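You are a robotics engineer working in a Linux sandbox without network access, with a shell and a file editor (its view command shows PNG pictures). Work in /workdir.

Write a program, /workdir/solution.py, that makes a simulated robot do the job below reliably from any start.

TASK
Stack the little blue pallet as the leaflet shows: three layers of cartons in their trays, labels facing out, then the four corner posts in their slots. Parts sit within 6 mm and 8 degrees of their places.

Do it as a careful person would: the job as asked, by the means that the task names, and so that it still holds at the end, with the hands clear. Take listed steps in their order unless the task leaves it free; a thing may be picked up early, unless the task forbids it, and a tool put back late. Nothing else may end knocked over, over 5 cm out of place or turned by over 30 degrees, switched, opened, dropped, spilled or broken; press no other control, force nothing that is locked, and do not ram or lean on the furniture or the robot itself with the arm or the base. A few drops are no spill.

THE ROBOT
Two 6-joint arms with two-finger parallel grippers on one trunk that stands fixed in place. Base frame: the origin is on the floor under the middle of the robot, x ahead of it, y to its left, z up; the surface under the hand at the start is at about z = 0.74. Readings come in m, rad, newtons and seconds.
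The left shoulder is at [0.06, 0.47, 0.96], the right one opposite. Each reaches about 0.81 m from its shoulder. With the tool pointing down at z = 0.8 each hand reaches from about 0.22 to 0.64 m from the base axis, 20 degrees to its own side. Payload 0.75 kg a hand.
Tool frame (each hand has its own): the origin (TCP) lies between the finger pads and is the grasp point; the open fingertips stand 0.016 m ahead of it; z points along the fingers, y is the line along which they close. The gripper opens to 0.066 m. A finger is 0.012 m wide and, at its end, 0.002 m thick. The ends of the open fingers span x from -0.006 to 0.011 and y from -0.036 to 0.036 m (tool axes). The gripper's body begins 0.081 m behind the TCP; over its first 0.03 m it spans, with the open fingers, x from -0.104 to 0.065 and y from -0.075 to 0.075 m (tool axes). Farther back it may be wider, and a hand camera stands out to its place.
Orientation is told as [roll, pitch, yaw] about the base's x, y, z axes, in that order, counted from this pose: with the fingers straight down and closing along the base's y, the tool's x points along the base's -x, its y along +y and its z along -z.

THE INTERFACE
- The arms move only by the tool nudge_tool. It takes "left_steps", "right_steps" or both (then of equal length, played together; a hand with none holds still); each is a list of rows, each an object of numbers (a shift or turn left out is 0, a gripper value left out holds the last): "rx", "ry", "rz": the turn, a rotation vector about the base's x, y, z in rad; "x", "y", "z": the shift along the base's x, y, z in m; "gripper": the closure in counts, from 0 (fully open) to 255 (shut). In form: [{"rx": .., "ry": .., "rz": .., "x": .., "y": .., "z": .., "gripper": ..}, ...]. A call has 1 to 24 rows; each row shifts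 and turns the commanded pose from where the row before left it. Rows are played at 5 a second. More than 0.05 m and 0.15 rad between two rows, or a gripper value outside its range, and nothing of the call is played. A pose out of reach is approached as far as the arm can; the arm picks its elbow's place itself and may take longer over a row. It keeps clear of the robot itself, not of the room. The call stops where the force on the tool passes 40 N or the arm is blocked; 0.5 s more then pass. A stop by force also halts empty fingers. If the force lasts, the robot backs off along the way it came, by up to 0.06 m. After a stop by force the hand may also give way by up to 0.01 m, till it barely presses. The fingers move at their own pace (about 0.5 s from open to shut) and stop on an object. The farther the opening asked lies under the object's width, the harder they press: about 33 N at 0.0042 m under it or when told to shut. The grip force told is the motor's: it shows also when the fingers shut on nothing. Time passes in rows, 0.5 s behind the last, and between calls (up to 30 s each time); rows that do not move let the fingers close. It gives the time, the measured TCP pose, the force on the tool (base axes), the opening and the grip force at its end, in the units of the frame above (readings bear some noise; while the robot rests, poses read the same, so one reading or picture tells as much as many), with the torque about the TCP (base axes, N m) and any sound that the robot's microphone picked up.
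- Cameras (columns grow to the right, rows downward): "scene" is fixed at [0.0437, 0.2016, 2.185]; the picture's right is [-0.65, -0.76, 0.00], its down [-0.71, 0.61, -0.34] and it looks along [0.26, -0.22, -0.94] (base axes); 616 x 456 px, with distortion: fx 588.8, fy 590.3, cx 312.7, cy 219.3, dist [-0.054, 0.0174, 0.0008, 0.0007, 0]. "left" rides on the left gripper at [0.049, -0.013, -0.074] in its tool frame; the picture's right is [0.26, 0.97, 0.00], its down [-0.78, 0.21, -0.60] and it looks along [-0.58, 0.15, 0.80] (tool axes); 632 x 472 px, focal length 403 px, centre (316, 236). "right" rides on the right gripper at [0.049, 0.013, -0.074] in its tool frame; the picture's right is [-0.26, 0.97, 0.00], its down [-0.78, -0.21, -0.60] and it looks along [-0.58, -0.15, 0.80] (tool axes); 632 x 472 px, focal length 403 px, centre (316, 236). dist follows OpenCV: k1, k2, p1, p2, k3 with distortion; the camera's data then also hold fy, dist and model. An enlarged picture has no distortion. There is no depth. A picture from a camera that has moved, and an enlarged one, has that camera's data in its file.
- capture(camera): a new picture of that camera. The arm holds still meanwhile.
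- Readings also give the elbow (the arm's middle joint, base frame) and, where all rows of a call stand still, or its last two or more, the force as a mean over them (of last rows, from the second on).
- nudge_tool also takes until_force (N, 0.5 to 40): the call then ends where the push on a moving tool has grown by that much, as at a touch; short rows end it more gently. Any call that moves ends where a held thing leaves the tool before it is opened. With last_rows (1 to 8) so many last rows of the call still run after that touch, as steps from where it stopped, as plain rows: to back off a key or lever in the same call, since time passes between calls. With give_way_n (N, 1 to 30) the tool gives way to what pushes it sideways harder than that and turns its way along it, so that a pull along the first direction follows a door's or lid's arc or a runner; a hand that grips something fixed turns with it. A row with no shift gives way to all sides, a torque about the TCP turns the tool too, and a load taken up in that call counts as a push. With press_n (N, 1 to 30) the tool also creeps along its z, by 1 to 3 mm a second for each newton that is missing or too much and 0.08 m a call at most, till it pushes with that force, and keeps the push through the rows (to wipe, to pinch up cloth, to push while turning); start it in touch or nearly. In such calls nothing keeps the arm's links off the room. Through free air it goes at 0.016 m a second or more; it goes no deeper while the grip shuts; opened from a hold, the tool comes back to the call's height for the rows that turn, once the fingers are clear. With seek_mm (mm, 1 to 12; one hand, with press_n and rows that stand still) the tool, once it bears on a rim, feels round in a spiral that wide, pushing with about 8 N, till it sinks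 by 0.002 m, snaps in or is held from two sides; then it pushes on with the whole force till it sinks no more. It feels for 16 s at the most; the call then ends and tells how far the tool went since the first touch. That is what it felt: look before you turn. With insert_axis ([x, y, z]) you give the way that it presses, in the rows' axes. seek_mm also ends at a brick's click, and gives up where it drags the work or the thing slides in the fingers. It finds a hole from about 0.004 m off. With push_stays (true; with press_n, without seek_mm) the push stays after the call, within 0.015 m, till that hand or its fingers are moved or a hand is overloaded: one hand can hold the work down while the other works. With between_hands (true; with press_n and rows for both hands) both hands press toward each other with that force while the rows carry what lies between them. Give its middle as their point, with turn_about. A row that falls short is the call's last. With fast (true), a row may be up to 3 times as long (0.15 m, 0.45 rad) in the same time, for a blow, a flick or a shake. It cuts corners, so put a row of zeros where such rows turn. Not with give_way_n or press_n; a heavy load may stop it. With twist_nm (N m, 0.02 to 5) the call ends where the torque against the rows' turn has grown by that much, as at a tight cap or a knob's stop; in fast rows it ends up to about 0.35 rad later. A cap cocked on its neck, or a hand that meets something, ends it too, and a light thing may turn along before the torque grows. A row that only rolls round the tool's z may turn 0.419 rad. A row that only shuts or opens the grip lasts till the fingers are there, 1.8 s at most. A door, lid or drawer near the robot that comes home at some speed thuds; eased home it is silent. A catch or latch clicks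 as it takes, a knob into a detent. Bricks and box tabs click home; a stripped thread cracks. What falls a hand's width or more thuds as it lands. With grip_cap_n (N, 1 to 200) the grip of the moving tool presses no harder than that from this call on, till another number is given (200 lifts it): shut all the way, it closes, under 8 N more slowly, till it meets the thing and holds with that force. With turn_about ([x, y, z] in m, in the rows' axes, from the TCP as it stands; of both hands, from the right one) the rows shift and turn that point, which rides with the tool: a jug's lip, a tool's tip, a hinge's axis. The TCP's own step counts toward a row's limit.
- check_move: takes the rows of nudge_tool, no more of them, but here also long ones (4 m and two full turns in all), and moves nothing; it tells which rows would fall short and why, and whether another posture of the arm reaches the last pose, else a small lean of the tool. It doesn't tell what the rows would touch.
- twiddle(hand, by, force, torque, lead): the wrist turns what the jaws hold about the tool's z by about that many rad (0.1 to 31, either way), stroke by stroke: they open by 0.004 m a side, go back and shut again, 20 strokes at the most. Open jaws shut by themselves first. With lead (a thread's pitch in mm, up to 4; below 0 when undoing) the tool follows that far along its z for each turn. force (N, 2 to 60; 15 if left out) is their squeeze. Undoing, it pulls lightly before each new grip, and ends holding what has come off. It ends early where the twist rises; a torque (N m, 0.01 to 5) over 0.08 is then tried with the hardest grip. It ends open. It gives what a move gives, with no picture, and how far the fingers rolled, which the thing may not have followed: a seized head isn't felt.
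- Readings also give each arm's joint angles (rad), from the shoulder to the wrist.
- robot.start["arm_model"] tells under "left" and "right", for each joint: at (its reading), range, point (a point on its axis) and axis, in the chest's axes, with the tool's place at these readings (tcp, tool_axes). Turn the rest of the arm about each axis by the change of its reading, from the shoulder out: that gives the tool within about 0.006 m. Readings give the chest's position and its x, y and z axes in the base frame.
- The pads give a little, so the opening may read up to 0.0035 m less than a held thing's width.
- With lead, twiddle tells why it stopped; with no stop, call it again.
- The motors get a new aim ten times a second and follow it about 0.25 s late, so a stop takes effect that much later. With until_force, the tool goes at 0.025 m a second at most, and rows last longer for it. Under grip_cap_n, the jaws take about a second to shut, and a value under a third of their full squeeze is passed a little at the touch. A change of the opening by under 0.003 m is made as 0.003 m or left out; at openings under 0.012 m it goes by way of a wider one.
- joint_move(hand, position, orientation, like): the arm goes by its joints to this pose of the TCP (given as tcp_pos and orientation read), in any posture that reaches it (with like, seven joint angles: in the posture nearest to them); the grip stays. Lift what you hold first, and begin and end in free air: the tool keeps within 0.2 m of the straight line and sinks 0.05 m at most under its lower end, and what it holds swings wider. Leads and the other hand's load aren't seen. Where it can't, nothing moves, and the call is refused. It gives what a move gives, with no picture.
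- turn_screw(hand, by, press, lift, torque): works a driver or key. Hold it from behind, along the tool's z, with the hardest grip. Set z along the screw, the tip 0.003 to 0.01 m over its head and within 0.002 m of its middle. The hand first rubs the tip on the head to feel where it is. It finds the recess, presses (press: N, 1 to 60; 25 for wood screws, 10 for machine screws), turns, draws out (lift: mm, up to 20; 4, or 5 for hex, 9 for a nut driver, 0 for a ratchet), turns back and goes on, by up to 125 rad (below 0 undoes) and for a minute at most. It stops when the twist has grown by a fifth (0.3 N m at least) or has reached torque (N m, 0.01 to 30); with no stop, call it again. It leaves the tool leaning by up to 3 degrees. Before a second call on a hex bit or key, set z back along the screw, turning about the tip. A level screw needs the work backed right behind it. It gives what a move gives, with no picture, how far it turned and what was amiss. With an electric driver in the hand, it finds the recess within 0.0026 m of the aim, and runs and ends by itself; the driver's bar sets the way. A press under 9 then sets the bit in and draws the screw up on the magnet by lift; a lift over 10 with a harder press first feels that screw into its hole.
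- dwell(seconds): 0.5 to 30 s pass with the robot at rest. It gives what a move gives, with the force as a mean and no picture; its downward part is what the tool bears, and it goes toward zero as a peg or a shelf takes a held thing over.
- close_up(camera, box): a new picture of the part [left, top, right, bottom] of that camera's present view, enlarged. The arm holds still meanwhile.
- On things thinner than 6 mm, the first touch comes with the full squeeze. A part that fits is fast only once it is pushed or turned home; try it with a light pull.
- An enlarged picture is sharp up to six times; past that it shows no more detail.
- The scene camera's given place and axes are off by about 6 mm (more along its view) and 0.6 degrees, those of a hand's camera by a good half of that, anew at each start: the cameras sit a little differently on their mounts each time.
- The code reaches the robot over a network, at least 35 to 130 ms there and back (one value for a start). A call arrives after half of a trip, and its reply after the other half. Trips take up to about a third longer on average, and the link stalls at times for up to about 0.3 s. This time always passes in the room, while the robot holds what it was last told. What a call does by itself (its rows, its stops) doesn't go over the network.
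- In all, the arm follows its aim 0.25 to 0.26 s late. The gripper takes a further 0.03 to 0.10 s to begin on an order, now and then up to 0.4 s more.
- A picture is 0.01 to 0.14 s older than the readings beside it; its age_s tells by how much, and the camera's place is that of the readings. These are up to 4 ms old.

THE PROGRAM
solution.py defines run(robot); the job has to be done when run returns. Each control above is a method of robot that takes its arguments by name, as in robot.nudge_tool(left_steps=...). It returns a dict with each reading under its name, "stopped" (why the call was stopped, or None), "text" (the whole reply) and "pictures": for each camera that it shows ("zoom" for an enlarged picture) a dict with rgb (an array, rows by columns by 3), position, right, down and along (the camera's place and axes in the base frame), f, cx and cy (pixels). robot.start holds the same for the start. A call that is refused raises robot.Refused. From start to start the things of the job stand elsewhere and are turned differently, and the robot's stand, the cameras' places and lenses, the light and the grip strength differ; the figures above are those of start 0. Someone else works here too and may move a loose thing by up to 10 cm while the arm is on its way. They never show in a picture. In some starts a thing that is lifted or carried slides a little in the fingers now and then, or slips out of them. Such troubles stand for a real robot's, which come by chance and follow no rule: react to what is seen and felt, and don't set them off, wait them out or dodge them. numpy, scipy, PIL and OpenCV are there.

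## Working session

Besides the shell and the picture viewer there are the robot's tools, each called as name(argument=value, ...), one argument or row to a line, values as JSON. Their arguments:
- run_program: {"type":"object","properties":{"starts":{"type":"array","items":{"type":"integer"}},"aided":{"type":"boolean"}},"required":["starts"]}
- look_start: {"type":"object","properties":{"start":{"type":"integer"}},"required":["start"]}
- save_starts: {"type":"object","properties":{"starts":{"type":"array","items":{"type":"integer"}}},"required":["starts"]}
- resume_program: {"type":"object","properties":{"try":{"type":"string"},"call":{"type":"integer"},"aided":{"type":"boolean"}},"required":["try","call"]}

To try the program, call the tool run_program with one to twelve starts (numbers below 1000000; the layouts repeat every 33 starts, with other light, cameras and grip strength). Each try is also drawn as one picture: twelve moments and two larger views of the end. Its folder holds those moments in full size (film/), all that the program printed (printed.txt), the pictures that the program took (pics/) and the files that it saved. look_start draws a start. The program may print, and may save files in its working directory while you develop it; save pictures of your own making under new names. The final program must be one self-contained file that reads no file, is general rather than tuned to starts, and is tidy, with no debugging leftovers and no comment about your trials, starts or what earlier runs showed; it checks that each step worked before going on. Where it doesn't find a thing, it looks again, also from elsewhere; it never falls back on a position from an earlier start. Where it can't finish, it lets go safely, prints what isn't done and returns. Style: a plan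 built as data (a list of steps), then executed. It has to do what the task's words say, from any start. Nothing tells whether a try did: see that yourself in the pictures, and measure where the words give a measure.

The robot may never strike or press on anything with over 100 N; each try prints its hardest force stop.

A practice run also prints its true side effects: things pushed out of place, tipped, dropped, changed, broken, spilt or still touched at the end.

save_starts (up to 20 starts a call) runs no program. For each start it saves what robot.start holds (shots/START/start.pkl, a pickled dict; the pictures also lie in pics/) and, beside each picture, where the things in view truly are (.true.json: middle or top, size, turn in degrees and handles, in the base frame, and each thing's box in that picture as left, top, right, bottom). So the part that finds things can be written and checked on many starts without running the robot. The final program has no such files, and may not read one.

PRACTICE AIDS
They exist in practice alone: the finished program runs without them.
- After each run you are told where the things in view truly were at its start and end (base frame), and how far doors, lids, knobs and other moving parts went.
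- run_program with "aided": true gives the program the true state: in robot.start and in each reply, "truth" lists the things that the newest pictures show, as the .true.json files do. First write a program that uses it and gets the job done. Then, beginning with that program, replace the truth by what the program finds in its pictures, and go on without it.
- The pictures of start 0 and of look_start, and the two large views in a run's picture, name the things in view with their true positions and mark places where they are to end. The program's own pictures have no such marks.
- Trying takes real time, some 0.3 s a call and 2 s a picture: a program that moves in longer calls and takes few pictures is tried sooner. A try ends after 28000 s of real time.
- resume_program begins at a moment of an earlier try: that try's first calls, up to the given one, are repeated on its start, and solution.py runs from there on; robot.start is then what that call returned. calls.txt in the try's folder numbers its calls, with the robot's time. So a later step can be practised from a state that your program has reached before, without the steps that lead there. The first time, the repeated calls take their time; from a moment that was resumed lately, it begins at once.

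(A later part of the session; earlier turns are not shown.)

run_program(
  starts=[2100,2103,2106,2109,2112,2115],
  aided=true,
)

```text
start 2100: the program ran to its end; ended at 422 s after 217 calls; force stops 0; side effects: none; picture: runs/028_start2100/film.png
truly, at the start (base frame, m): model pallet middle [0.513, 0.037, 0.755], turned 88.0 degrees; layer tray middle [0.628, 0.232, 0.747], turned -80.0 degrees; small carton middle [0.661, 0.064, 0.76], turned 96.0 degrees; small carton middle [0.329, -0.056, 0.76], turned -105.0 degrees; small carton middle [0.429, 0.505, 0.76], turned 84.0 degrees; small carton middle [0.347, 0.509, 0.76], turned 75.0 degrees; layer tray middle [0.588, -0.146, 0.747], turned -89.0 degrees; small carton middle [0.338, -0.178, 0.76], turned -86.0 degrees; small carton middle [0.427, -0.372, 0.76], turned 171.0 degrees; small carton middle [0.436, -0.273, 0.76], turned -14.0 degrees; small carton middle [0.533, -0.5, 0.76], turned -59.0 degrees; layer tray middle [0.642, 0.475, 0.747], turned -17.0 degrees; small carton middle [0.445, 0.392, 0.76], turned -125.0 degrees; small carton middle [0.324, 0.092, 0.76], turned 81.0 degrees; small carton middle [0.475, 0.223, 0.76], turned -73.0 degrees; small carton middle [0.356, 0.208, 0.76], turned -89.0 degrees
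truly, at the end (base frame, m): model pallet middle [0.513, 0.037, 0.755], turned 88.0 degrees; layer tray middle [0.628, 0.232, 0.747], turned -80.0 degrees; small carton middle [0.661, 0.064, 0.76], turned 96.0 degrees; small carton middle [0.329, -0.056, 0.76], turned -105.0 degrees; small carton middle [0.429, 0.505, 0.76], turned 84.0 degrees; small carton middle [0.347, 0.509, 0.76], turned 75.0 degrees; layer tray middle [0.588, -0.146, 0.747], turned -89.0 degrees; small carton middle [0.338, -0.178, 0.76], turned -86.0 degrees; small carton middle [0.427, -0.372, 0.76], turned 171.0 degrees; small carton middle [0.436, -0.273, 0.76], turned -14.0 degrees; small carton middle [0.533, -0.5, 0.76], turned -59.0 degrees; layer tray middle [0.642, 0.475, 0.747], turned -17.0 degrees; small carton middle [0.445, 0.392, 0.76], turned -125.0 degrees; small carton middle [0.324, 0.092, 0.76], turned 81.0 degrees; small carton middle [0.475, 0.223, 0.76], turned -73.0 degrees; small carton middle [0.356, 0.208, 0.76], turned -89.0 degrees
FAIL-p
real 337 s, cpu 58 s, 98 pictures

start 2103: the program ran to its end; ended at 423 s after 219 calls; force stops 0; side effects: none; picture: runs/028_start2103/film.png
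truly, at the start (base frame, m): model pallet middle [0.565, -0.02, 0.755], turned 103.0 degrees; layer tray middle [0.535, 0.168, 0.747], turned -90.0 degrees; small carton middle [0.402, -0.201, 0.76], turned 180.0 degrees; small carton middle [0.389, -0.002, 0.76], turned 94.0 degrees; small carton middle [0.471, 0.382, 0.76], turned 93.0 degrees; small carton middle [0.334, 0.331, 0.76], turned -18.0 degrees; layer tray middle [0.584, -0.22, 0.747], turned -12.0 degrees; small carton middle [0.427, -0.343, 0.76], turned 104.0 degrees; small carton middle [0.432, -0.539, 0.76], turned 56.0 degrees; small carton middle [0.405, -0.437, 0.76], turned -177.0 degrees; small carton middle [0.329, -0.32, 0.76], turned 38.0 degrees; layer tray middle [0.731, 0.319, 0.747], turned -174.0 degrees; small carton middle [0.403, 0.212, 0.76], turned -93.0 degrees; small carton middle [0.312, 0.224, 0.76], turned -163.0 degrees; small carton middle [0.318, -0.095, 0.76], turned 95.0 degrees; small carton middle [0.345, 0.106, 0.76], turned -123.0 degrees
truly, at the end (base frame, m): model pallet middle [0.565, -0.02, 0.755], turned 103.0 degrees; layer tray middle [0.535, 0.168, 0.747], turned -90.0 degrees; small carton middle [0.402, -0.201, 0.76], turned 180.0 degrees; small carton middle [0.389, -0.002, 0.76], turned 94.0 degrees; small carton middle [0.471, 0.382, 0.76], turned 93.0 degrees; small carton middle [0.334, 0.331, 0.76], turned -18.0 degrees; layer tray middle [0.579, -0.586, 0.747], turned 0.0 degrees; small carton middle [0.427, -0.343, 0.76], turned 104.0 degrees; small carton middle [0.432, -0.539, 0.76], turned 56.0 degrees; small carton middle [0.405, -0.437, 0.76], turned -177.0 degrees; small carton middle [0.329, -0.32, 0.76], turned 38.0 degrees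; layer tray middle [0.731, 0.319, 0.747], turned -174.0 degrees; small carton middle [0.403, 0.212, 0.76], turned -93.0 degrees; small carton middle [0.312, 0.224, 0.76], turned -163.0 degrees; small carton middle [0.318, -0.095, 0.76], turned 95.0 degrees; small carton middle [0.345, 0.106, 0.76], turned -123.0 degrees
FAIL-p
real 337 s, cpu 55 s, 100 pictures

start 2106: the program ran to its end; ended at 843 s after 409 calls; force stops 0; side effects: none; picture: runs/028_start2106/film.png
truly, at the start (base frame, m): model pallet middle [0.585, -0.033, 0.755], turned -1.0 degrees; layer tray middle [0.605, 0.173, 0.747], turned -169.0 degrees; small carton middle [0.396, -0.177, 0.76], turned -112.0 degrees; small carton middle [0.378, -0.351, 0.76], turned -49.0 degrees; small carton middle [0.421, 0.371, 0.76], turned -66.0 degrees; small carton middle [0.303, 0.421, 0.76], turned 63.0 degrees; layer tray middle [0.57, -0.212, 0.747], turned -90.0 degrees; small carton middle [0.429, -0.477, 0.76], turned 124.0 degrees; small carton middle [0.328, -0.498, 0.76], turned -79.0 degrees; small carton middle [0.402, -0.074, 0.76], turned 23.0 degrees; small carton middle [0.568, -0.502, 0.76], turned 161.0 degrees; layer tray middle [0.602, 0.402, 0.747], turned 102.0 degrees; small carton middle [0.329, 0.153, 0.76], turned -74.0 degrees; small carton middle [0.381, 0.029, 0.76], turned -5.0 degrees; small carton middle [0.411, 0.174, 0.76], turned -87.0 degrees; small carton middle [0.417, 0.281, 0.76], turned -1.0 degrees
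truly, at the end (base frame, m): 
p1>0/0 b3>0/0 p2>0/0 b3>0/0 FAIL-t
real 661 s, cpu 154 s, 161 pictures

start 2109: the program ran to its end; ended at 117 s after 59 calls; force stops 0; side effects: none; picture: runs/028_start2109/film.png
truly, at the start (base frame, m): model pallet middle [0.487, 0.08, 0.755], turned -88.0 degrees; layer tray middle [0.598, 0.277, 0.747], turned -82.0 degrees; small carton middle [0.32, 0.135, 0.76], turned 3.0 degrees; small carton middle [0.313, 0.027, 0.76], turned 74.0 degrees; small carton middle [0.386, 0.493, 0.76], turned -90.0 degrees; small carton middle [0.313, 0.496, 0.76], turned 103.0 degrees; layer tray middle [0.596, -0.13, 0.747], turned -165.0 degrees; small carton middle [0.407, -0.405, 0.76], turned -6.0 degrees; small carton middle [0.605, -0.428, 0.76], turned 141.0 degrees; small carton middle [0.437, -0.262, 0.76], turned -155.0 degrees; small carton middle [0.386, -0.139, 0.76], turned 0.0 degrees; layer tray middle [0.582, 0.483, 0.747], turned -50.0 degrees; small carton middle [0.42, 0.364, 0.76], turned -96.0 degrees; small carton middle [0.319, 0.388, 0.76], turned 94.0 degrees; small carton middle [0.653, 0.081, 0.76], turned 81.0 degrees; small carton middle [0.325, 0.251, 0.76], turned 99.0 degrees
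truly, at the end (base frame, m): model pallet middle [0.487, 0.08, 0.755], turned -88.0 degrees; layer tray middle [0.598, 0.277, 0.747], turned -82.0 degrees; small carton middle [0.32, 0.135, 0.76], turned 3.0 degrees; small carton middle [0.313, 0.027, 0.76], turned 74.0 degrees; small carton middle [0.386, 0.493, 0.76], turned -90.0 degrees; small carton middle [0.313, 0.496, 0.76], turned 103.0 degrees; layer tray middle [0.596, -0.13, 0.747], turned -165.0 degrees; small carton middle [0.407, -0.405, 0.76], turned -6.0 degrees; small carton middle [0.605, -0.428, 0.76], turned 141.0 degrees; small carton middle [0.437, -0.262, 0.76], turned -155.0 degrees; small carton middle [0.386, -0.139, 0.76], turned 0.0 degrees; layer tray middle [0.582, 0.483, 0.747], turned -50.0 degrees; small carton middle [0.42, 0.364, 0.76], turned -96.0 degrees; small carton middle [0.319, 0.388, 0.76], turned 94.0 degrees; small carton middle [0.653, 0.081, 0.76], turned 81.0 degrees; small carton middle [0.325, 0.251, 0.76], turned 99.0 degrees
FAIL-p
real 100 s, cpu 22 s, 25 pictures

start 2112: the program ran to its end; ended at 1049 s after 618 calls; force stops 0; side effects: none; picture: runs/028_start2112/film.png
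truly, at the start (base frame, m): model pallet middle [0.54, -0.07, 0.755], turned -82.0 degrees; layer tray middle [0.611, 0.117, 0.747], turned -87.0 degrees; small carton middle [0.345, -0.119, 0.76], turned -36.0 degrees; small carton middle [0.387, -0.233, 0.76], turned 163.0 degrees; small carton middle [0.519, 0.348, 0.76], turned 160.0 degrees; small carton middle [0.409, 0.369, 0.76], turned 113.0 degrees; layer tray middle [0.608, -0.282, 0.747], turned -97.0 degrees; small carton middle [0.757, -0.388, 0.76], turned -106.0 degrees; small carton middle [0.372, -0.463, 0.76], turned -20.0 degrees; small carton middle [0.479, -0.249, 0.76], turned 87.0 degrees; small carton middle [0.412, -0.362, 0.76], turned -136.0 degrees; layer tray middle [0.667, 0.344, 0.747], turned -92.0 degrees; small carton middle [0.462, 0.217, 0.76], turned -63.0 degrees; small carton middle [0.34, -0.021, 0.76], turned 6.0 degrees; small carton middle [0.462, 0.09, 0.76], turned -100.0 degrees; small carton middle [0.376, 0.085, 0.76], turned 115.0 degrees
truly, at the end (base frame, m): model pallet middle [0.54, -0.07, 0.755], turned -82.0 degrees; layer tray middle [0.611, 0.117, 0.747], turned -87.0 degrees; small carton middle [0.344, -0.119, 0.76], turned -36.0 degrees; small carton middle [0.304, -0.21, 0.76], turned 90.0 degrees; small carton middle [0.519, 0.348, 0.76], turned 160.0 degrees; small carton middle [0.409, 0.369, 0.76], turned 113.0 degrees; layer tray middle [0.608, -0.282, 0.747], turned -97.0 degrees; small carton middle [0.757, -0.388, 0.76], turned -106.0 degrees; small carton middle [0.427, -0.21, 0.76], turned -180.0 degrees; small carton middle [0.305, -0.583, 0.76], turned 90.0 degrees; small carton middle [0.403, -0.559, 0.76], turned -180.0 degrees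; layer tray middle [0.667, 0.344, 0.747], turned -92.0 degrees; small carton middle [0.462, 0.217, 0.76], turned -63.0 degrees; small carton middle [0.327, -0.01, 0.76], turned 150.0 degrees; small carton middle [0.462, 0.09, 0.76], turned -100.0 degrees; small carton middle [0.376, 0.085, 0.76], turned 115.0 degrees
p2>0/1 b2>0/1 pL>0/0
real 808 s, cpu 128 s, 216 pictures

start 2115: the program ran to its end; ended at 514 s after 271 calls; force stops 0; side effects: none; picture: runs/028_start2115/film.png
truly, at the start (base frame, m): model pallet middle [0.472, 0.022, 0.755], turned -89.0 degrees; layer tray middle [0.555, 0.249, 0.747], turned -94.0 degrees; small carton middle [0.426, -0.142, 0.76], turned -83.0 degrees; small carton middle [0.306, -0.123, 0.76], turned -45.0 degrees; small carton middle [0.431, 0.493, 0.76], turned -79.0 degrees; small carton middle [0.326, 0.433, 0.76], turned 96.0 degrees; layer tray middle [0.579, -0.176, 0.747], turned -102.0 degrees; small carton middle [0.663, -0.339, 0.76], turned -170.0 degrees; small carton middle [0.398, -0.391, 0.76], turned -177.0 degrees; small carton middle [0.424, -0.275, 0.76], turned -81.0 degrees; small carton middle [0.298, -0.263, 0.76], turned -81.0 degrees; layer tray middle [0.575, 0.453, 0.747], turned 175.0 degrees; small carton middle [0.399, 0.316, 0.76], turned -91.0 degrees; small carton middle [0.313, 0.035, 0.76], turned -50.0 degrees; small carton middle [0.419, 0.172, 0.76], turned -95.0 degrees; small carton middle [0.324, 0.167, 0.76], turned 117.0 degrees
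truly, at the end (base frame, m): model pallet middle [0.472, 0.022, 0.755], turned -89.0 degrees; layer tray middle [0.555, 0.249, 0.747], turned -94.0 degrees; small carton middle [0.426, -0.141, 0.76], turned -84.0 degrees; small carton middle [0.304, -0.126, 0.76], turned -49.0 degrees; small carton middle [0.431, 0.493, 0.76], turned -79.0 degrees; small carton middle [0.326, 0.433, 0.76], turned 96.0 degrees; layer tray middle [0.579, -0.176, 0.747], turned -102.0 degrees; small carton middle [0.307, -0.379, 0.76], turned -90.0 degrees; small carton middle [0.398, -0.391, 0.76], turned -177.0 degrees; small carton middle [0.424, -0.275, 0.76], turned -81.0 degrees; small carton middle [0.298, -0.263, 0.76], turned -81.0 degrees; layer tray middle [0.575, 0.453, 0.747], turned 175.0 degrees; small carton middle [0.399, 0.316, 0.76], turned -91.0 degrees; small carton middle [0.356, -0.08, 0.76], turned -85.0 degrees; small carton middle [0.419, 0.172, 0.76], turned -95.0 degrees; small carton middle [0.324, 0.167, 0.76], turned 117.0 degrees
p1>0/0 bL>0/0 FAIL-p
real 421 s, cpu 66 s, 92 pictures
```

```bash
cd /workdir && for s in 2100 2103 2109 2115; do echo == $s; grep -E "STEP|DROP|TRACK|traced|RIGHT|RESULT|GAVEUP|SETBACK|PICK|SETDOWN|LOSE|SEARCH|STOPPED|Error|released|TURNOVER" runs/028_start$s/log.txt | cut -c1-190 | head -40; done
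```

```text
== 2100
  65.6 c31 STEP post
  65.6 c32 PICK right post21 [ 0.61 -0.4 ] tilt 12 
  90.5 c45 DROP post21 [ 0.46 -0.28  0.92]
  94.3 c48 LOSE post21
  95.2 c49 TRACK post21
 116.0 c58   traced 0.44 4 views
 116.0 c58 TRACKED post21 LOST st0
 116.0 c59 SEARCH ['post21']
 136.5 c73 TRACK post21
 159.3 c82   traced 0.49 4 views
 159.3 c82 TRACKED post21 LOST st0
 262.4 c135 SEARCHED ['post21']
 262.4 c135 SEARCH ['post21']
 282.1 c149 TRACK post21
 306.6 c158   traced 0.55 4 views
 315.2 c162 LOSE post21
 315.2 c162 TRACKED post21 LOST st0
 392.5 c203 LOSE yellow7
 418.1 c216 SEARCHED ['yellow7', 'post21']
 418.1 c216 GAVEUP lost
== 2103
  61.4 c29 STEP post
  61.4 c30 PICK right post18 [ 0.59 -0.36] tilt 12 ROUGH
  79.6 c38 DROP post18 [ 0.49 -0.32  0.92]
  83.6 c41 LOSE post18
  84.6 c42 TRACK post18
 102.6 c50   traced 0.90 4 views
 109.0 c52 TRACKED post18 st2 at [ 0.57 -0.26  0.77] up [-0.99  0.06  0.1 ] lab 0.0/0.0 | true layer tr off 51 tilt 0
 109.0 c53 NO RIGHTING
 109.0 c53 PICK right tray5 [ 0.58 -0.21] tilt 0 
 125.0 c60 SETDOWN [ 0.58 -0.58]
 138.8 c68   released tray5 [ 0.6   0.85 -0.01  0.    0.   -0.2 ]
 138.8 c68 RIGHTED tray5 st0 at [ 0.58 -0.58  0.75] up [-0.  0.  1.] lab 0.0/inf | true layer tr off 7 tilt 0
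 138.8 c69 LOSE post18
 138.8 c69 SEARCH ['post18']
 156.5 c82 TRACK post18
 178.9 c91   traced 0.36 4 views
 178.9 c91 TRACKED post18 LOST st0
 276.4 c143 SEARCHED ['post18']
 276.4 c143 SEARCH ['post18']
 297.5 c157 TRACK post18
 321.2 c166   traced 0.39 4 views
 321.2 c166 TRACKED post18 LOST st0
 418.8 c218 SEARCHED ['post18']
 418.8 c218 GAVEUP lost
== 2109
  70.9 c32 STEP post
  70.9 c33 PICK right post19 [ 0.53 -0.26] tilt 12 
  83.2 c40 DROP post19 [ 0.43 -0.32  0.92]
  87.5 c43 LOSE post19
  88.5 c44 TRACK post19
 105.2 c52   traced 1.07 4 views
 111.6 c54 TRACKED post19 st1 at [ 0.34 -0.34  0.75] up [-1.  0. -0.] lab 0.0/0.0 | true small ca off 93 tilt 0
 111.6 c55 NO RIGHTING
 111.6 c55 SETBACK no hand can take the part
 111.6 c56 NO RIGHTING
 111.6 c56 SETBACK no hand can take the part
 111.6 c57 NO RIGHTING
 111.6 c57 SETBACK no hand can take the part
 111.6 c58 NO RIGHTING
 111.6 c58 SETBACK no hand can take the part
 111.6 c58 GAVEUP no hand can take the part
== 2115
  74.4 c31 STEP post
  74.4 c32 PICK right post21 [ 0.57 -0.37] tilt 12 
 102.5 c44 DROP post21 [ 0.51 -0.42  0.91]
 106.4 c47 LOSE post21
 107.4 c48 TRACK post21
 126.7 c56   traced 1.09 4 views
 133.4 c58 TRACKED post21 st1 at [ 0.62 -0.4   0.75] up [-1.   -0.    0.01] lab 0.0/0.0 | true small ca off 76 tilt 0
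 133.4 c59 NO RIGHTING
 133.4 c59 PICK right post18 [ 0.58 -0.31] tilt 12 
 141.9 c64 SETDOWN [ 0.38 -0.53]
 165.0 c76   released post18 [-0.73 -0.69  0.08 -0.04 -0.   -0.01]
 165.0 c76 RIGHTED post18 st0 at [ 0.38 -0.55  0.82] up [ 0. -0.  1.] lab 0.0/inf | true small ca off 170 tilt 0
 165.0 c77 NO RIGHTING
 165.0 c77 PICK right yellow9 [ 0.66 -0.34] tilt 12 
 181.2 c86 SETDOWN [ 0.58 -0.55]
 190.5 c93   released yellow9 [-1.07  0.49 -0.13 -0.01  0.04  0.09]
 190.5 c93 RIGHTED yellow9 st0 at [ 0.58 -0.56  0.76] up [-0. -0.  1.] lab 9.5/inf | true small ca off 2 tilt 0
 190.5 c94 NO RIGHTING
 190.5 c94 PICK right post20 [ 0.51 -0.36] tilt 12 
 200.3 c100 SETDOWN [ 0.46 -0.58]
 213.1 c108   released post20 [ 0.76 -0.48  0.06  0.02  0.    0.06]
 213.1 c108 RIGHTED post20 st0 at [ 0.46 -0.59  0.82] up [-0.  0.  1.] lab 0.0/inf | true small ca off 143 tilt 0
 213.1 c109 PICK right post21 [ 0.62 -0.4 ] tilt 75 ROUGH
 224.2 c114 SETDOWN [ 0.48 -0.5 ]
 238.7 c123   released post21 [ 1.2  -1.36  0.27 -0.02  0.03 -0.05]
 238.7 c123 RIGHTED post21 st0 at [ 0.46 -0.5   0.82] up [-0. -0.  1.] lab 0.0/0.0 | true small ca off 143 tilt 0
 242.8 c126 RESULT post21 st0 at [ 0.46 -0.5   0.83] up [-0. -0.  1.] lab 0.0/0.0 | true small ca off 144 tilt 0
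 242.8 c126 STEP ('brown', 'yellow')
 242.8 c127 PICK right brown16 [0.31 0.03] tilt 0 
 262.1 c137 DROP brown16 [ 0.37 -0.09  0.88]
 265.9 c140 LOSE brown16
 267.1 c141 TRACK brown16
 276.7 c145 LOSE brown17
 286.7 c149   traced 0.26 4 views
 286.7 c149 TRACKED brown16 LOST st0
 286.7 c150 SEARCH ['brown17']
 294.4 c152 SEARCHED []
 302.2 c157 RESULT brown16 st0 at [ 0.35 -0.08  0.76] up [-0. -0.  1.] lab -2.0/2.0 | true small ca off 3 tilt 0
 302.2 c157 STEP post
 302.2 c158 PICK right post18 [ 0.38 -0.55] tilt 12 
```

```bash
cd /workdir && grep -nE "VIEW|TRACK|traced" runs/028_start2100/log.txt | sed -n 14,36p; cat dev/show.sh; cat tmp/find.py; ls runs/028_start2100 runs/028_start2100/film | head -30
```

```text
162:  65.6 c31 VIEW 14 cam right
169:  65.6 c32 VIEW 15 cam scene
191:  69.7 c34 VIEW 16 cam right
201:  73.1 c36 VIEW 17 cam right
216:  95.2 c49 TRACK post21
217: 102.0 c52 VIEW 18 cam scene
235: 106.2 c54 VIEW 19 cam right
245: 109.7 c56 VIEW 20 cam right
261: 116.0 c58 VIEW 21 cam right
272: 116.0 c58   traced 0.44 4 views
273: 116.0 c58 TRACKED post21 LOST st0
274: 116.0 c59 VIEW 22 cam scene
295: 121.4 c61 VIEW 23 cam right
304: 127.9 c64 VIEW 24 cam scene
326: 127.9 c65 VIEW 25 cam scene
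348: 127.9 c66 VIEW 26 cam scene
364: 127.9 c67 VIEW 27 cam scene
378: 136.5 c70 VIEW 28 cam scene
400: 136.5 c71 VIEW 29 cam scene
422: 136.5 c72 VIEW 30 cam scene
438: 136.5 c73 VIEW 31 cam scene
452: 136.5 c73 TRACK post21
453: 145.1 c76 VIEW 32 cam scene
#!/bin/bash
# show.sh run start [from to]: the main events of a log
awk -v a=${3:-0} -v b=${4:-99999} '$1>=a && $1<=b' /workdir/runs/$1_start$2/log.txt | grep -v -E '^ *[0-9.]+ c[0-9]+     |VIEW|  gap|^ *[0-9.]+ c[0-9]+ (pallet0|leaflet1|rack2|tray[0-9]|yellow[0-9]|brown[0-9]+|post[0-9]+|left|right) ' | cut -c1-${W:-120}
exec(open('/workdir/dev/lib.py').read())
run=sys.argv[1]; S=snaps(run); cell=Cell(Stub(int(run.split('start')[1]))); _STATE['cell']=cell
b=cell.bodies[int(sys.argv[2])]; views=[]
for n in eval(sys.argv[3]):
    v,d=load_view(cell,S[n]); b.lost=True; b.parent=None
    for a in cell.arms.values(): a.held=None
    cell.remeasure(v,cell.review(v)); v.freeze(); views.append(v); print(n,d['cam'],end='; ')
mid=np.array(eval(sys.argv[4])) if len(sys.argv)>4 else b.centre(); print(mid)
for t in d['truth'] or []:
    if norm(np.array(t['centre'])-mid)<.3 and (t['tilt']>3 or 'post' in t['name']): print(t['name'],t['centre'],t['yaw'],t['tilt'])
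t0=time.time(); r=rough_pose(views,b.kind,cell.scene(),mid); t1=time.time()
sh,p=traced_pose(views,b.kind,cell.scene(),r); print('times',t1-t0,time.time()-t1)
for q in (r,p): print(carry(q,OUTLINES[b.kind]).mean(0)*1000,'up',q[2,:3],'low',carry(q,OUTLINES[b.kind])[:,2].min()*1000,'stance',stance_of(b.kind,q)[0])
print('share',sh)
ims=[]
for v in views:
    c=v.project(carry(p,OUTLINES[b.kind]).mean(0)[None])[0][0]; x,y=np.clip(c,[130,100],v.size-[130,100]).astype(int); K=2
    im=cv2.resize(v.rgb[y-100:y+100,x-130:x+130,::-1],None,fx=K,fy=K,interpolation=cv2.INTER_CUBIC)
    for q,col in ((r,(0,0,255)),(p,(0,255,0))):
        s=v.edge_samples(b.shape,q,cell.scene())
        if s is not None:
            for u in v.project(carry(q,s.points))[0]: cv2.circle(im,tuple(np.round((u-[x-130,y-100]+.5)*K-.5).astype(int).tolist()),1,col,-1)
    ims.append(im)
ims+=[0*ims[0]]*(len(ims)%2)
cv2.imwrite('/workdir/tmp/a.png',np.vstack([np.hstack(ims[k:k+2]) for k in range(0,len(ims),2)]))
runs/028_start2100:
calls.txt
film
film.png
log.txt
pics
printed.txt
snaps.pkl
solution.py
v001.jpg
v002.jpg
v003.jpg
v004.jpg
v005.jpg
v006.jpg
v007.jpg
v008.jpg
v009.jpg
v010.jpg
v011.jpg
v012.jpg
v013.jpg
v014.jpg
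v015.jpg
v016.jpg
v017.jpg
v018.jpg
v019.jpg
v020.jpg
v021.jpg
```

View /workdir/runs/028_start2100/film.png

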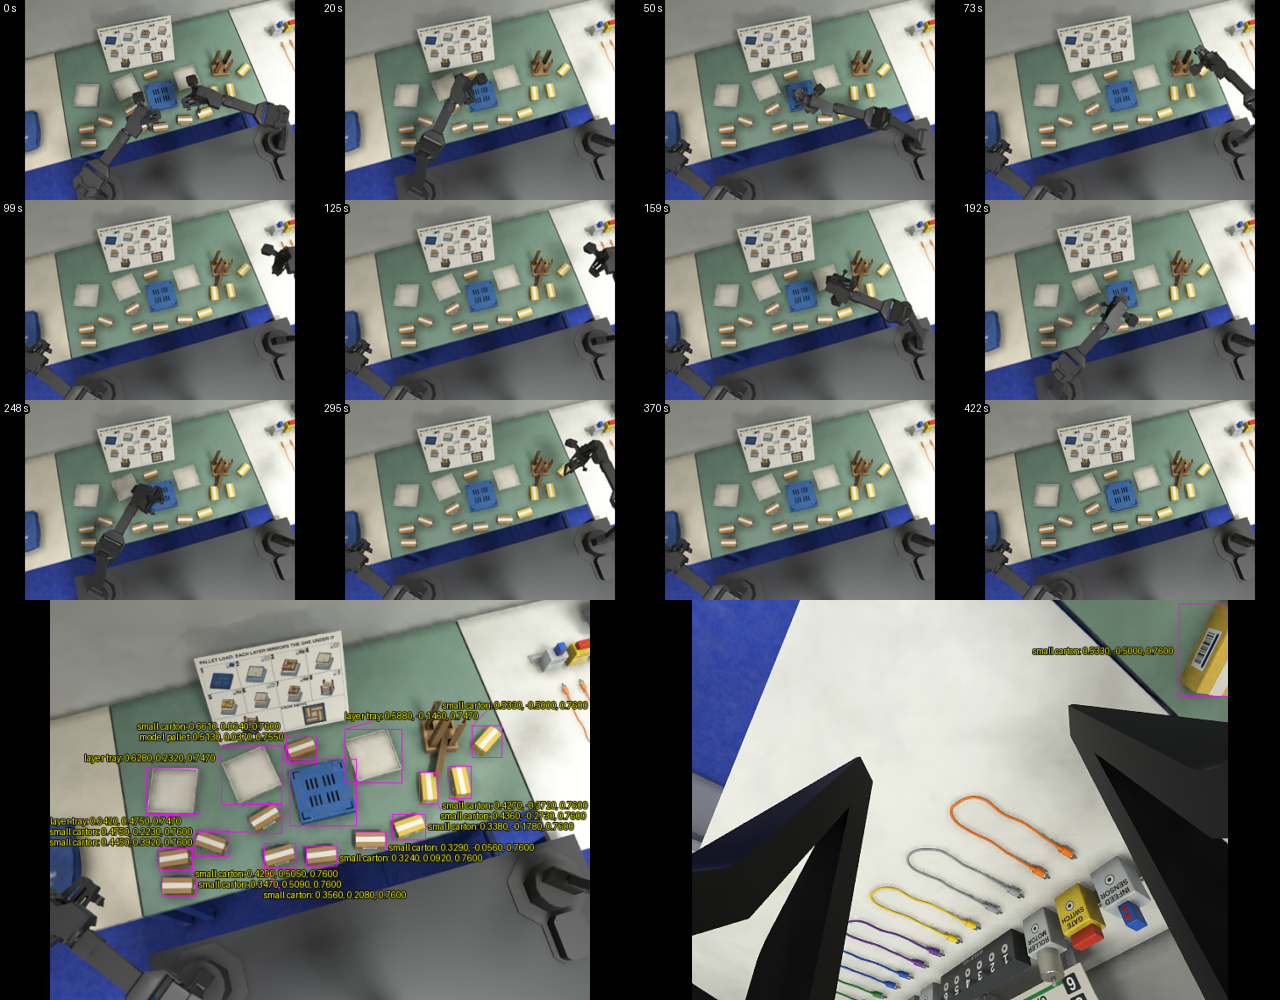

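```bash
cd /workdir && for d in runs/0[12]*_start*; do [ -f $d/log.txt ] && awk -v d=$d '/PICK/{p=$0; t=$1} /STOPPED/{ if ($0 !~ /force/ || $0 ~ /left the|held/) print d, "| after", $1-t, "s |", p, "|", substr($0,1,90)}' $d/log.txt; done | cut -c1-220 | head -40
```

```text
runs/019_start355 | after 59.1 s | 1301.1 c742 PICK right tray5 [ 0.37 -0.11] tilt 0  | 1360.2 c773 STOPPED stopped in row 4 (right hand): the held thing left the tool; the comma
runs/019_start68 | after 22.7 s |  735.8 c426 PICK right brown16 [0.3  0.05] tilt 0  |  758.5 c435 STOPPED stopped in row 9 (right hand): the held thing left the tool; the comma
runs/019_start68 | after 15 s | 1341.7 c768 PICK right yellow8 [ 0.34 -0.15] tilt 0  | 1356.7 c775 STOPPED stopped in row 6 (right hand): the held thing left the tool; the comma
runs/024_start462 | after 10.5 s |  300.5 c159 PICK right brown12 [0.38 0.09] tilt 36  |  311.0 c164 STOPPED stopped in row 5 (right hand): the held thing left the tool; the comma
runs/024_start545 | after 21 s |  579.7 c310 PICK right tray5 [0.53 0.04] tilt 24  |  600.7 c319 STOPPED stopped in row 9 (right hand): the held thing left the tool; the comma
runs/024_start820 | after 14.7 s |  258.8 c140 PICK right brown11 [0.38 0.11] tilt 24  |  273.5 c148 STOPPED stopped in row 5 (right hand): the held thing left the tool; the comma
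runs/024_start828 | after 14.6 s |  324.7 c161 PICK right brown17 [ 0.36 -0.58] tilt 0  |  339.3 c168 STOPPED stopped in row 6 (right hand): the held thing left the tool; the comma
runs/024_start828 | after 18.2 s |  873.8 c469 PICK right brown10 [0.3  0.07] tilt 12  |  892.0 c476 STOPPED stopped in row 7 (right hand): the held thing left the tool; the comma
runs/025_start1091 | after 9.8 s |  165.3 c88 PICK right tray3 [ 0.57 -0.2 ] tilt 0  |  175.1 c94 STOPPED stopped in row 6 (right hand): the held thing left the tool; the comman
runs/025_start1199 | after 11.3 s |  332.2 c189 PICK right brown15 [ 0.64 -0.06] tilt 41 ROUGH |  343.5 c194 STOPPED stopped in row 6 (right hand): the held thing left the tool; the comma
runs/025_start1199 | after 21.7 s | 1029.2 c576 PICK left brown13 [0.42 0.41] tilt 0  | 1050.9 c584 STOPPED stopped in row 7 (left hand): the held thing left the tool; the comman
runs/026_start1723 | after 17.1 s |  156.6 c84 PICK right brown14 [ 0.51 -0.46] tilt 12  |  173.7 c92 STOPPED stopped in row 5 (right hand): the held thing left the tool; the comman
runs/026_start1827 | after 14.7 s |  549.8 c318 PICK right yellow9 [ 0.47 -0.47] tilt 12  |  564.5 c326 STOPPED stopped in row 6 (right hand): the held thing left the tool; the comma
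runs/026_start1827 | after 21.3 s |  782.1 c455 PICK right brown16 [0.3  0.04] tilt 0  |  803.4 c465 STOPPED stopped in row 6 (right hand): the held thing left the tool; the comma
runs/026_start1933 | after 12.3 s |  111.3 c58 PICK right brown17 [ 0.43 -0.05] tilt 12  |  123.6 c63 STOPPED stopped in row 5 (right hand): the held thing left the tool; the comman
runs/026_start2042 | after 11.2 s |  110.6 c60 PICK right brown15 [ 0.44 -0.18] tilt 0  |  121.8 c67 STOPPED stopped in row 6 (right hand): the held thing left the tool; the comman
```

```bash
cd /workdir && python tmp/find.py 028_start2100 21 "(18,19,20,21)"
```

```text
18 8; 19 7; 20 7; 21 7; [ 0.46 -0.28  0.83]
times 1.3462517261505127 1.0433852672576904
[ 494.62 -331.69  780.52] up [-0.52  0.58 -0.62] low 715.2747174563165 stance 2
[ 503.88 -333.29  780.67] up [-0.   -0.97  0.25] low 752.6658277487127 stance 2
share 0.5648083375095349
```

View /workdir/tmp/a.png

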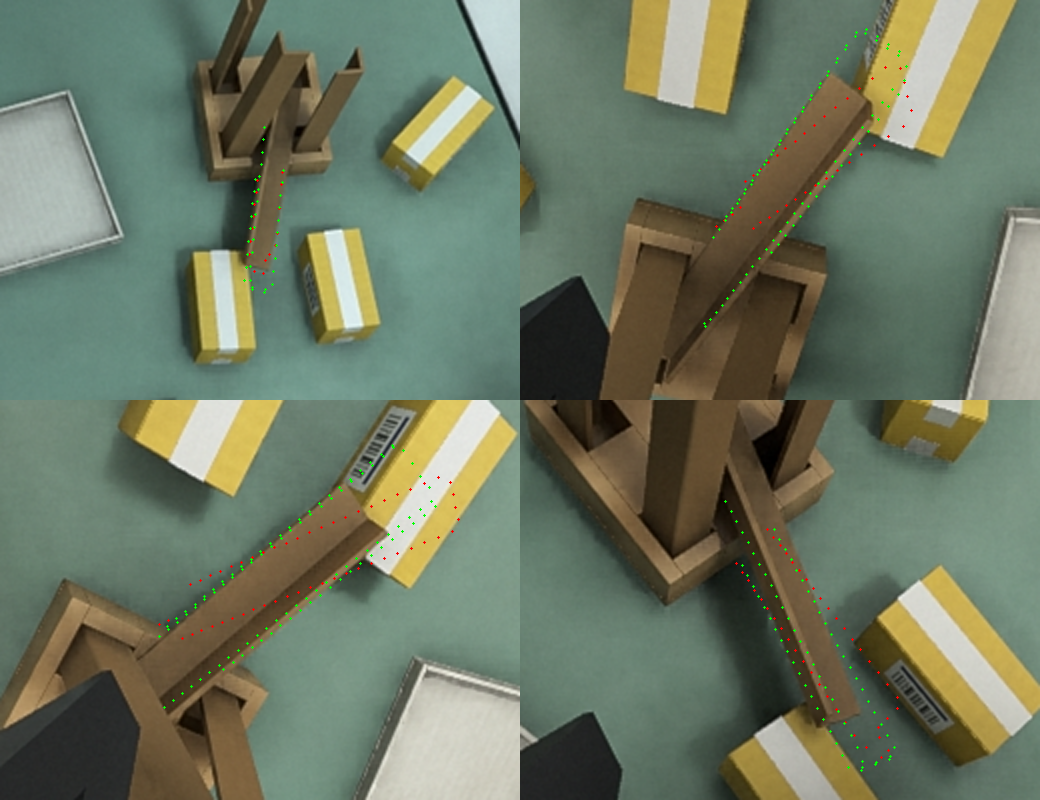

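```bash
cd /workdir && for s in 2106 2112; do echo == $s; grep -E "STEP|DROP|TRACK|traced|RIGHT|RESULT|GAVEUP|SETBACK|PICK|SETDOWN|LOSE|SEARCH|STOPPED|Error|released|TURNOVER" runs/028_start$s/log.txt | cut -c1-150 | grep -v "TRACK [a-z]" | head -90; done; echo == 2115;  grep -E "STEP|DROP|TRACK|traced|RIGHT|RESULT|GAVEUP|SETBACK|PICK|SETDOWN|LOSE|SEARCH|STOPPED|Error|released|TURNOVER" runs/028_start2115/log.txt | cut -c1-150 | tail -n +41
```

```text
== 2106
  78.2 c37 STEP post
  78.2 c38 PICK right post21 [ 0.67 -0.42] tilt 18 
  95.8 c47 DROP post21 [ 0.53 -0.31  0.93]
 100.1 c50 LOSE post21
 122.1 c60   traced 1.03 4 views
 130.5 c62 TRACKED post21 st1 at [ 0.56 -0.41  0.75] up [ 0. -1. -0.] lab 0.0/0.0 | true small ca off 95 tilt 0
 130.5 c63 PICK right post21 [ 0.56 -0.41] tilt 40 ROUGH
 142.7 c69 SETDOWN [ 0.51 -0.58]
 157.2 c78   released post21 [ 0.6  -1.52  0.08  0.   -0.01 -0.35]
 157.2 c78 RIGHTED post21 st0 at [ 0.49 -0.59  0.82] up [0. 0. 1.] lab 0.0/0.0 | true small ca off 133 tilt 0
 159.7 c81 RESULT post21 st0 at [ 0.49 -0.59  0.82] up [0. 0. 1.] lab 0.0/0.0 | true small ca off 134 tilt 0
 159.7 c81 STEP ('brown', 'yellow')
 159.7 c82 PICK right brown10 [0.38 0.03] tilt 12 
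 177.8 c89 DROP brown10 [ 0.36 -0.11  0.87]
 181.4 c92 LOSE brown10
 206.4 c102   traced 0.93 4 views
 212.4 c104 TRACKED brown10 st3 at [ 0.31 -0.08  0.78] up [-0.47  0.88  0.01] lab 2.0/2.0 | true small ca off 4 tilt 90
 212.4 c105 PICK left brown10 [ 0.31 -0.08] tilt 50 
 232.0 c112 SETDOWN [ 0.3  -0.18]
 248.0 c120   released brown10 [ 0.53  0.93 -0.02  0.02  0.01 -0.  ]
 248.0 c120 RIGHTED brown10 st0 at [ 0.31 -0.18  0.76] up [-0.  0.  1.] lab 2.6/2.0 | true small ca off 4 tilt 0
 259.2 c125 RESULT brown10 st0 at [ 0.31 -0.18  0.76] up [-0.  0.  1.] lab 2.6/2.0 | true small ca off 4 tilt 0
 259.2 c125 STEP post
 259.2 c126 PICK right post20 [ 0.62 -0.39] tilt 12 ROUGH
 275.6 c136 DROP post20 [ 0.48 -0.37  0.92]
 279.2 c139 LOSE post20
 298.8 c148   traced 0.86 4 views
 306.7 c150 TRACKED post20 st2 at [ 0.4  -0.35  0.79] up [ 0.   -1.   -0.01] lab 0.0/0.0 | true small ca off 37 tilt 0
 306.7 c151 PICK right post20 [ 0.4  -0.35] tilt 60 ROUGH
 318.5 c157 SETDOWN [0.3  0.02]
 335.1 c167   released post20 [-0.92  1.18  0.22 -0.04  0.05  0.23]
 335.1 c167 RIGHTED post20 st0 at [0.29 0.01 0.82] up [-0. -0.  1.] lab 0.0/0.0 | true small ca off 152 tilt 0
 345.3 c171 RESULT post20 st0 at [0.29 0.01 0.83] up [-0. -0.  1.] lab 0.0/0.0 | true small ca off 151 tilt 0
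 345.3 c171 STEP ('brown', 'yellow')
 345.3 c172 PICK left brown15 [0.42 0.28] tilt 0 
 357.9 c178 DROP brown15 [0.4  0.14 0.86]
 361.6 c181 LOSE brown15
 380.6 c190   traced 0.94 4 views
 386.1 c192 TRACKED brown15 st3 at [0.41 0.14 0.8 ] up [ 0.02 -0.    1.  ] lab 0.0/0.0 | true small ca off 4 tilt 0
 390.4 c196 PICK left brown15 [0.41 0.14] tilt 0 
 401.9 c202 SETDOWN [ 0.38 -0.  ]
 412.7 c209   released brown15 [-0.81  0.1   0.04 -0.   -0.    0.15]
 412.7 c209 RIGHTED brown15 st0 at [ 0.38 -0.01  0.76] up [ 0. -0.  1.] lab -2.0/2.0 | true small ca off 4 tilt 0
 423.7 c213 RESULT brown15 st0 at [ 0.38 -0.01  0.76] up [0. 0. 1.] lab -2.0/2.0 | true small ca off 4 tilt 0
 423.7 c213 STEP tray
 423.7 c214 PICK left tray4 [0.61 0.4 ] tilt 0 
 441.7 c222 DROP tray4 [0.46 0.37 0.83]
 445.6 c225 LOSE tray4
 463.4 c234   traced 0.27 4 views
 463.4 c234 TRACKED tray4 LOST st0
 463.4 c235 SEARCH ['tray4']
 469.1 c237 LOSE brown17
 517.9 c257   traced 0.09 4 views
 517.9 c257 TRACKED tray4 LOST st0
 539.4 c266   traced 0.21 4 views
 539.4 c266 TRACKED brown17 LOST st0
 652.8 c321 SEARCHED ['tray4', 'brown17']
 652.8 c321 SEARCH ['tray4', 'brown17']
 705.5 c345   traced 0.05 4 views
 705.5 c345 TRACKED tray4 LOST st0
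 726.1 c354   traced 0.15 4 views
 726.1 c354 TRACKED brown17 LOST st0
 839.1 c408 SEARCHED ['tray4', 'brown17']
 839.1 c408 GAVEUP lost
== 2112
  60.7 c30 STEP post
  60.7 c31 PICK right post20 [ 0.57 -0.5 ] tilt 12 
  78.1 c39 DROP post20 [ 0.53 -0.35  0.89]
  82.4 c42 LOSE post20
 102.8 c51   traced 0.84 4 views
 109.0 c53 TRACKED post20 st2 at [ 0.45 -0.3   0.75] up [ 0.18  0.98 -0.01] lab 0.0/0.0 | true small ca off 58 tilt 0
 109.0 c54 NO RIGHTING
 109.0 c54 PICK right yellow6 [ 0.41 -0.36] tilt 0 
 118.6 c59 SETDOWN [ 0.41 -0.55]
 128.7 c66   released yellow6 [-0.65 -0.03  0.03  0.01 -0.    0.17]
 128.7 c66 RIGHTED yellow6 st0 at [ 0.4  -0.56  0.76] up [0. 0. 1.] lab 4.1/inf | true small ca off 4 tilt 0
 128.7 c67 NO RIGHTING
 128.7 c67 PICK right post19 [ 0.57 -0.44] tilt 12 
 138.8 c72 SETDOWN [ 0.53 -0.58]
 152.6 c82   released post19 [-0.3  -0.57  0.05  0.06  0.   -0.57]
 152.6 c82 RIGHTED post19 st0 at [ 0.53 -0.6   0.82] up [-0.  0.  1.] lab 0.0/inf | true small ca off 151 tilt 0
 152.6 c83 NO RIGHTING
 152.6 c83 PICK right yellow9 [ 0.48 -0.25] tilt 0 
 162.6 c88 SETDOWN [ 0.3  -0.58]
 172.9 c95   released yellow9 [-0.69  0.62  0.05  0.   -0.    0.03]
 172.9 c95 RIGHTED yellow9 st0 at [ 0.31 -0.58  0.76] up [0. 0. 1.] lab 2.6/inf | true small ca off 4 tilt 0
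 172.9 c96 NO RIGHTING
 172.9 c96 PICK right brown17 [ 0.39 -0.23] tilt 0 
 188.1 c102 SETDOWN [ 0.3 -0.2]
 198.3 c109   released brown17 [ 0.73  0.43  0.04 -0.    0.   -0.08]
 198.3 c109 RIGHTED brown17 st0 at [ 0.3  -0.21  0.76] up [-0. -0.  1.] lab 3.3/inf | true small ca off 5 tilt 0
 198.3 c110 NO RIGHTING
 198.3 c110 PICK right yellow7 [ 0.37 -0.46] tilt 0 
 203.8 c112 LOSE yellow7
 211.0 c115 SETBACK the yellow has to be taken in another way
 211.0 c116 NO RIGHTING
 211.0 c116 PICK right yellow7 [ 0.44 -0.47] tilt 0 
 224.0 c122 SETDOWN [ 0.41 -0.2 ]
 237.2 c130   released yellow7 [ 0.92  0.41  0.07 -0.    0.    0.32]
 237.2 c130 RIGHTED yellow7 st0 at [ 0.4  -0.2   0.76] up [-0. -0.  1.] lab 0.0/inf | true small ca off 5 tilt 0
 237.2 c131 NO RIGHTING
 237.2 c131 PICK right yellow7 [ 0.4  -0.21] tilt 0 
 245.1 c136 SETDOWN [ 0.43 -0.2 ]
 253.4 c143   released yellow7 [-0.6  -0.02  0.01 -0.   -0.01  0.03]
 253.4 c143 RIGHTED yellow7 st0 at [ 0.43 -0.2   0.76] up [ 0. -0.  1.] lab 0.0/inf | true small ca off 4 tilt 0
 253.4 c144 NO RIGHTING
 253.4 c144 PICK right yellow7 [ 0.43 -0.2 ] tilt 0 
 261.3 c149 SETDOWN [ 0.41 -0.2 ]
 269.8 c156   released yellow7 [-0.35  0.04  0.02  0.   -0.01  0.36]
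 269.8 c156 RIGHTED yellow7 st0 at [ 0.41 -0.2   0.76] up [0. 0. 1.] lab 0.0/inf | true small ca off 5 tilt 0
 269.8 c157 NO RIGHTING
 269.8 c157 PICK right yellow7 [ 0.41 -0.21] tilt 0 
 277.8 c162 SETDOWN [ 0.43 -0.2 ]
 286.3 c169   released yellow7 [-0.19  0.31  0.07 -0.    0.    0.18]
 286.3 c169 RIGHTED yellow7 st0 at [ 0.43 -0.2   0.76] up [-0. -0.  1.] lab 0.0/inf | true small ca off 5 tilt 0
 286.3 c170 NO RIGHTING
 286.3 c170 PICK right yellow7 [ 0.43 -0.21] tilt 0 
 299.8 c176 SETDOWN [ 0.41 -0.2 ]
 313.4 c184   released yellow7 [-0.21 -0.55  0.06  0.   -0.    0.22]
 313.4 c184 RIGHTED yellow7 st0 at [ 0.41 -0.21  0.76] up [0. 0. 1.] lab 0.0/inf | true small ca off 5 tilt 0
 313.4 c185 NO RIGHTING
 313.4 c185 PICK right yellow7 [ 0.4  -0.21] tilt 0 
 321.2 c190 SETDOWN [ 0.43 -0.2 ]
 334.7 c198   released yellow7 [-0.08 -0.33 -0.02 -0.    0.03  0.14]
 334.7 c198 RIGHTED yellow7 st0 at [ 0.43 -0.2   0.76] up [-0. -0.  1.] lab 0.0/inf | true small ca off 5 tilt 0
 334.7 c199 NO RIGHTING
 334.7 c199 PICK right yellow7 [ 0.43 -0.2 ] tilt 0 
 348.3 c205 SETDOWN [ 0.41 -0.2 ]
 356.8 c212   released yellow7 [ 0.49 -0.41  0.06 -0.    0.    0.23]
 356.8 c212 RIGHTED yellow7 st0 at [ 0.41 -0.2   0.76] up [-0. -0.  1.] lab 0.0/inf | true small ca off 5 tilt 0
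 359.7 c214 RESULT post20 st2 at [ 0.45 -0.3   0.75] up [ 0.21  0.98 -0.02] lab 0.0/0.0 | true small ca off 104 tilt 0
 359.7 c214 STEP ('brown', 'yellow')
 359.7 c215 PICK right brown10 [ 0.34 -0.02] tilt 0 
 374.1 c222 DROP brown10 [ 0.41 -0.13  0.9 ]
 377.9 c225 LOSE brown10
 398.6 c234   traced 1.00 4 views
 404.3 c236 TRACKED brown10 st2 at [ 0.42 -0.07  0.76] up [-0. -1.  0.] lab -2.0/2.0 | true small ca off 5 tilt 90
 404.3 c237 PICK right brown10 [ 0.42 -0.07] tilt 90 ROUGH
 413.1 c242 SETDOWN [ 0.41 -0.35]
 428.1 c251   released brown10 [-0.1   1.67 -2.75  0.14 -0.02  0.03]
 428.1 c251 RIGHTED brown10 st1 at [ 0.4  -0.37  0.78] up [-1.  0.  0.] lab -8.0/8.0 | true small ca off 5 tilt 90
 428.1 c252 PICK right brown10 [ 0.4  -0.37] tilt 24 
 446.2 c260 SETBACK the fingers did not close on the brown
 449.5 c263 LOSE brown10
 449.5 c263 SEARCH ['brown10']
 507.6 c286   traced 1.07 4 views
 512.9 c288 TRACKED brown10 st1 at [ 0.41 -0.33  0.78] up [-1.  0.  0.] lab 0.0/0.0 | true small ca off 4 tilt 90
 512.9 c288 SEARCHED []
 516.3 c290 PICK right brown10 [ 0.41 -0.33] tilt 51 ROUGH
 528.5 c296 SETDOWN [ 0.43 -0.38]
 543.1 c304   released brown10 [ 0.3   3.44 -0.07  0.04  0.05 -0.18]
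 543.1 c304 RIGHTED brown10 st0 at [ 0.43 -0.38  0.76] up [-0.  0.  1.] lab -2.0/2.0 | true small ca off 4 tilt 0
 543.1 c305 NO RIGHTING
 543.1 c305 PICK right brown10 [ 0.43 -0.38] tilt 0 
 555.8 c312 SETDOWN [ 0.33 -0.  ]
== 2115
 315.3 c164 DROP post18 [ 0.5  -0.44  0.93]
 319.1 c167 LOSE post18
 320.1 c168 TRACK post18
 327.4 c172 LOSE post21
 339.4 c176   traced 0.61 4 views
 347.5 c178 TRACKED post18 st2 at [ 0.51 -0.53  0.75] up [ 1.   -0.09  0.  ] lab 0.0/0.0 | true small ca off 75 tilt 0
 347.5 c179 SEARCH ['post21']
 364.2 c192 TRACK post21
 385.9 c201   traced 0.88 4 views
 392.5 c203 TRACKED post21 st1 at [ 0.51 -0.59  0.75] up [-0. -1.  0.] lab 0.0/0.0 | true small ca off 79 tilt 0
 392.5 c203 SEARCHED []
 392.5 c203 PICK right post21 [ 0.51 -0.6 ] tilt 48 ROUGH
 404.6 c209 SETDOWN [ 0.36 -0.55]
 422.6 c220   released post21 [ 0.17 -0.49  0.09 -0.   -0.02  0.01]
 422.6 c220 RIGHTED post21 st0 at [ 0.34 -0.56  0.82] up [ 0. -0.  1.] lab 0.0/0.0 | true small ca off 190 tilt 0
 422.6 c221 NO RIGHTING
 422.6 c221 PICK right post20 [ 0.46 -0.59] tilt 12 
 432.3 c226 SETDOWN [ 0.61 -0.45]
 447.1 c235   released post20 [ 0.65 -0.32  0.05 -0.02 -0.04 -0.13]
 447.1 c235 RIGHTED post20 st0 at [ 0.6  -0.44  0.82] up [ 0. -0.  1.] lab 0.0/inf | true small ca off 132 tilt 0
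 447.1 c236 NO RIGHTING
 447.1 c236 PICK right post21 [ 0.34 -0.56] tilt 12 
 461.9 c242 SETDOWN [0.3  0.02]
 478.8 c250   released post21 [ 1.91 -0.2   0.06 -0.02 -0.02 -0.19]
 478.8 c250 RIGHTED post21 st0 at [0.29 0.03 0.82] up [ 0. -0.  1.] lab 0.0/0.0 | true small ca off 141 tilt 0
 478.8 c251 NO RIGHTING
 478.8 c251 PICK right yellow9 [ 0.58 -0.55] tilt 0 
 495.2 c259 SETDOWN [ 0.3  -0.38]
 506.6 c266   released yellow9 [-0.53  0.5   0.03  0.   -0.   -0.27]
 506.6 c266 RIGHTED yellow9 st0 at [ 0.3  -0.38  0.76] up [0. 0. 1.] lab 15.8/inf | true small ca off 3 tilt 0
 506.6 c267 NO RIGHTING
 506.6 c267 SETBACK no hand can take the part
 506.6 c268 NO RIGHTING
 506.6 c268 SETBACK no hand can take the part
 506.6 c269 NO RIGHTING
 506.6 c269 SETBACK no hand can take the part
 506.6 c270 NO RIGHTING
 506.6 c270 SETBACK no hand can take the part
 506.6 c270 GAVEUP no hand can take the part
```

```bash
cd /workdir && grep -E "VIEW|TRACK" runs/028_start2106/log.txt | awk '$1>=445 && $1<=464' ; grep -E "VIEW|TRACK" runs/028_start2112/log.txt | awk '$1>=82 && $1<=110';  grep -E "VIEW|TRACK" runs/028_start2115/log.txt | awk '$1>=319 && $1<=348'; grep -E "VIEW|TRACK" runs/028_start2103/log.txt | awk '$1>=84 && $1<=180'; grep -E "VIEW|TRACK" runs/028_start2115/log.txt | awk '$1>=265 && $1<=287'
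```

```text
 446.5 c226 TRACK tray4
 449.5 c228 VIEW 74 cam scene
 455.2 c230 VIEW 75 cam left
 459.1 c232 VIEW 76 cam left
 463.4 c234 VIEW 77 cam left
 463.4 c234 TRACKED tray4 LOST st0
 463.4 c235 VIEW 78 cam scene
  83.4 c43 TRACK post20
  87.8 c45 VIEW 17 cam scene
  92.5 c47 VIEW 18 cam right
  96.7 c49 VIEW 19 cam right
 102.8 c51 VIEW 20 cam right
 109.0 c53 VIEW 21 cam right
 109.0 c53 TRACKED post20 st2 at [ 0.45 -0.3   0.75] up [ 0.18  0.98 -0.01] lab 0.0/0.0 | true small ca off 58 tilt 0
 109.0 c54 VIEW 22 cam scene
 320.1 c168 TRACK post18
 323.5 c170 VIEW 54 cam scene
 327.4 c172 VIEW 55 cam right
 334.2 c174 VIEW 56 cam right
 339.4 c176 VIEW 57 cam right
 347.5 c178 VIEW 58 cam right
 347.5 c178 TRACKED post18 st2 at [ 0.51 -0.53  0.75] up [ 1.   -0.09  0.  ] lab 0.0/0.0 | true small ca off 75 tilt 0
 347.5 c179 VIEW 59 cam scene
  84.6 c42 TRACK post18
  88.0 c44 VIEW 17 cam scene
  92.8 c46 VIEW 18 cam right
  97.7 c48 VIEW 19 cam right
 102.6 c50 VIEW 20 cam right
 109.0 c52 VIEW 21 cam right
 109.0 c52 TRACKED post18 st2 at [ 0.57 -0.26  0.77] up [-0.99  0.06  0.1 ] lab 0.0/0.0 | true layer tr off 51 tilt 0
 109.0 c53 VIEW 22 cam scene
 118.7 c56 VIEW 23 cam right
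 132.1 c63 VIEW 24 cam right
 138.8 c68 VIEW 25 cam right
 138.8 c69 VIEW 26 cam scene
 143.4 c71 VIEW 27 cam right
 147.7 c73 VIEW 28 cam scene
 147.7 c74 VIEW 29 cam scene
 147.7 c75 VIEW 30 cam scene
 147.7 c76 VIEW 31 cam scene
 156.5 c79 VIEW 32 cam scene
 156.5 c80 VIEW 33 cam scene
 156.5 c81 VIEW 34 cam scene
 156.5 c82 VIEW 35 cam scene
 156.5 c82 TRACK post18
 165.3 c85 VIEW 36 cam scene
 171.7 c87 VIEW 37 cam right
 175.2 c89 VIEW 38 cam right
 178.9 c91 VIEW 39 cam right
 178.9 c91 TRACKED post18 LOST st0
 267.1 c141 TRACK brown16
 271.7 c143 VIEW 43 cam scene
 276.7 c145 VIEW 44 cam right
 280.9 c147 VIEW 45 cam right
 286.7 c149 VIEW 46 cam right
 286.7 c149 TRACKED brown16 LOST st0
 286.7 c150 VIEW 47 cam scene
```

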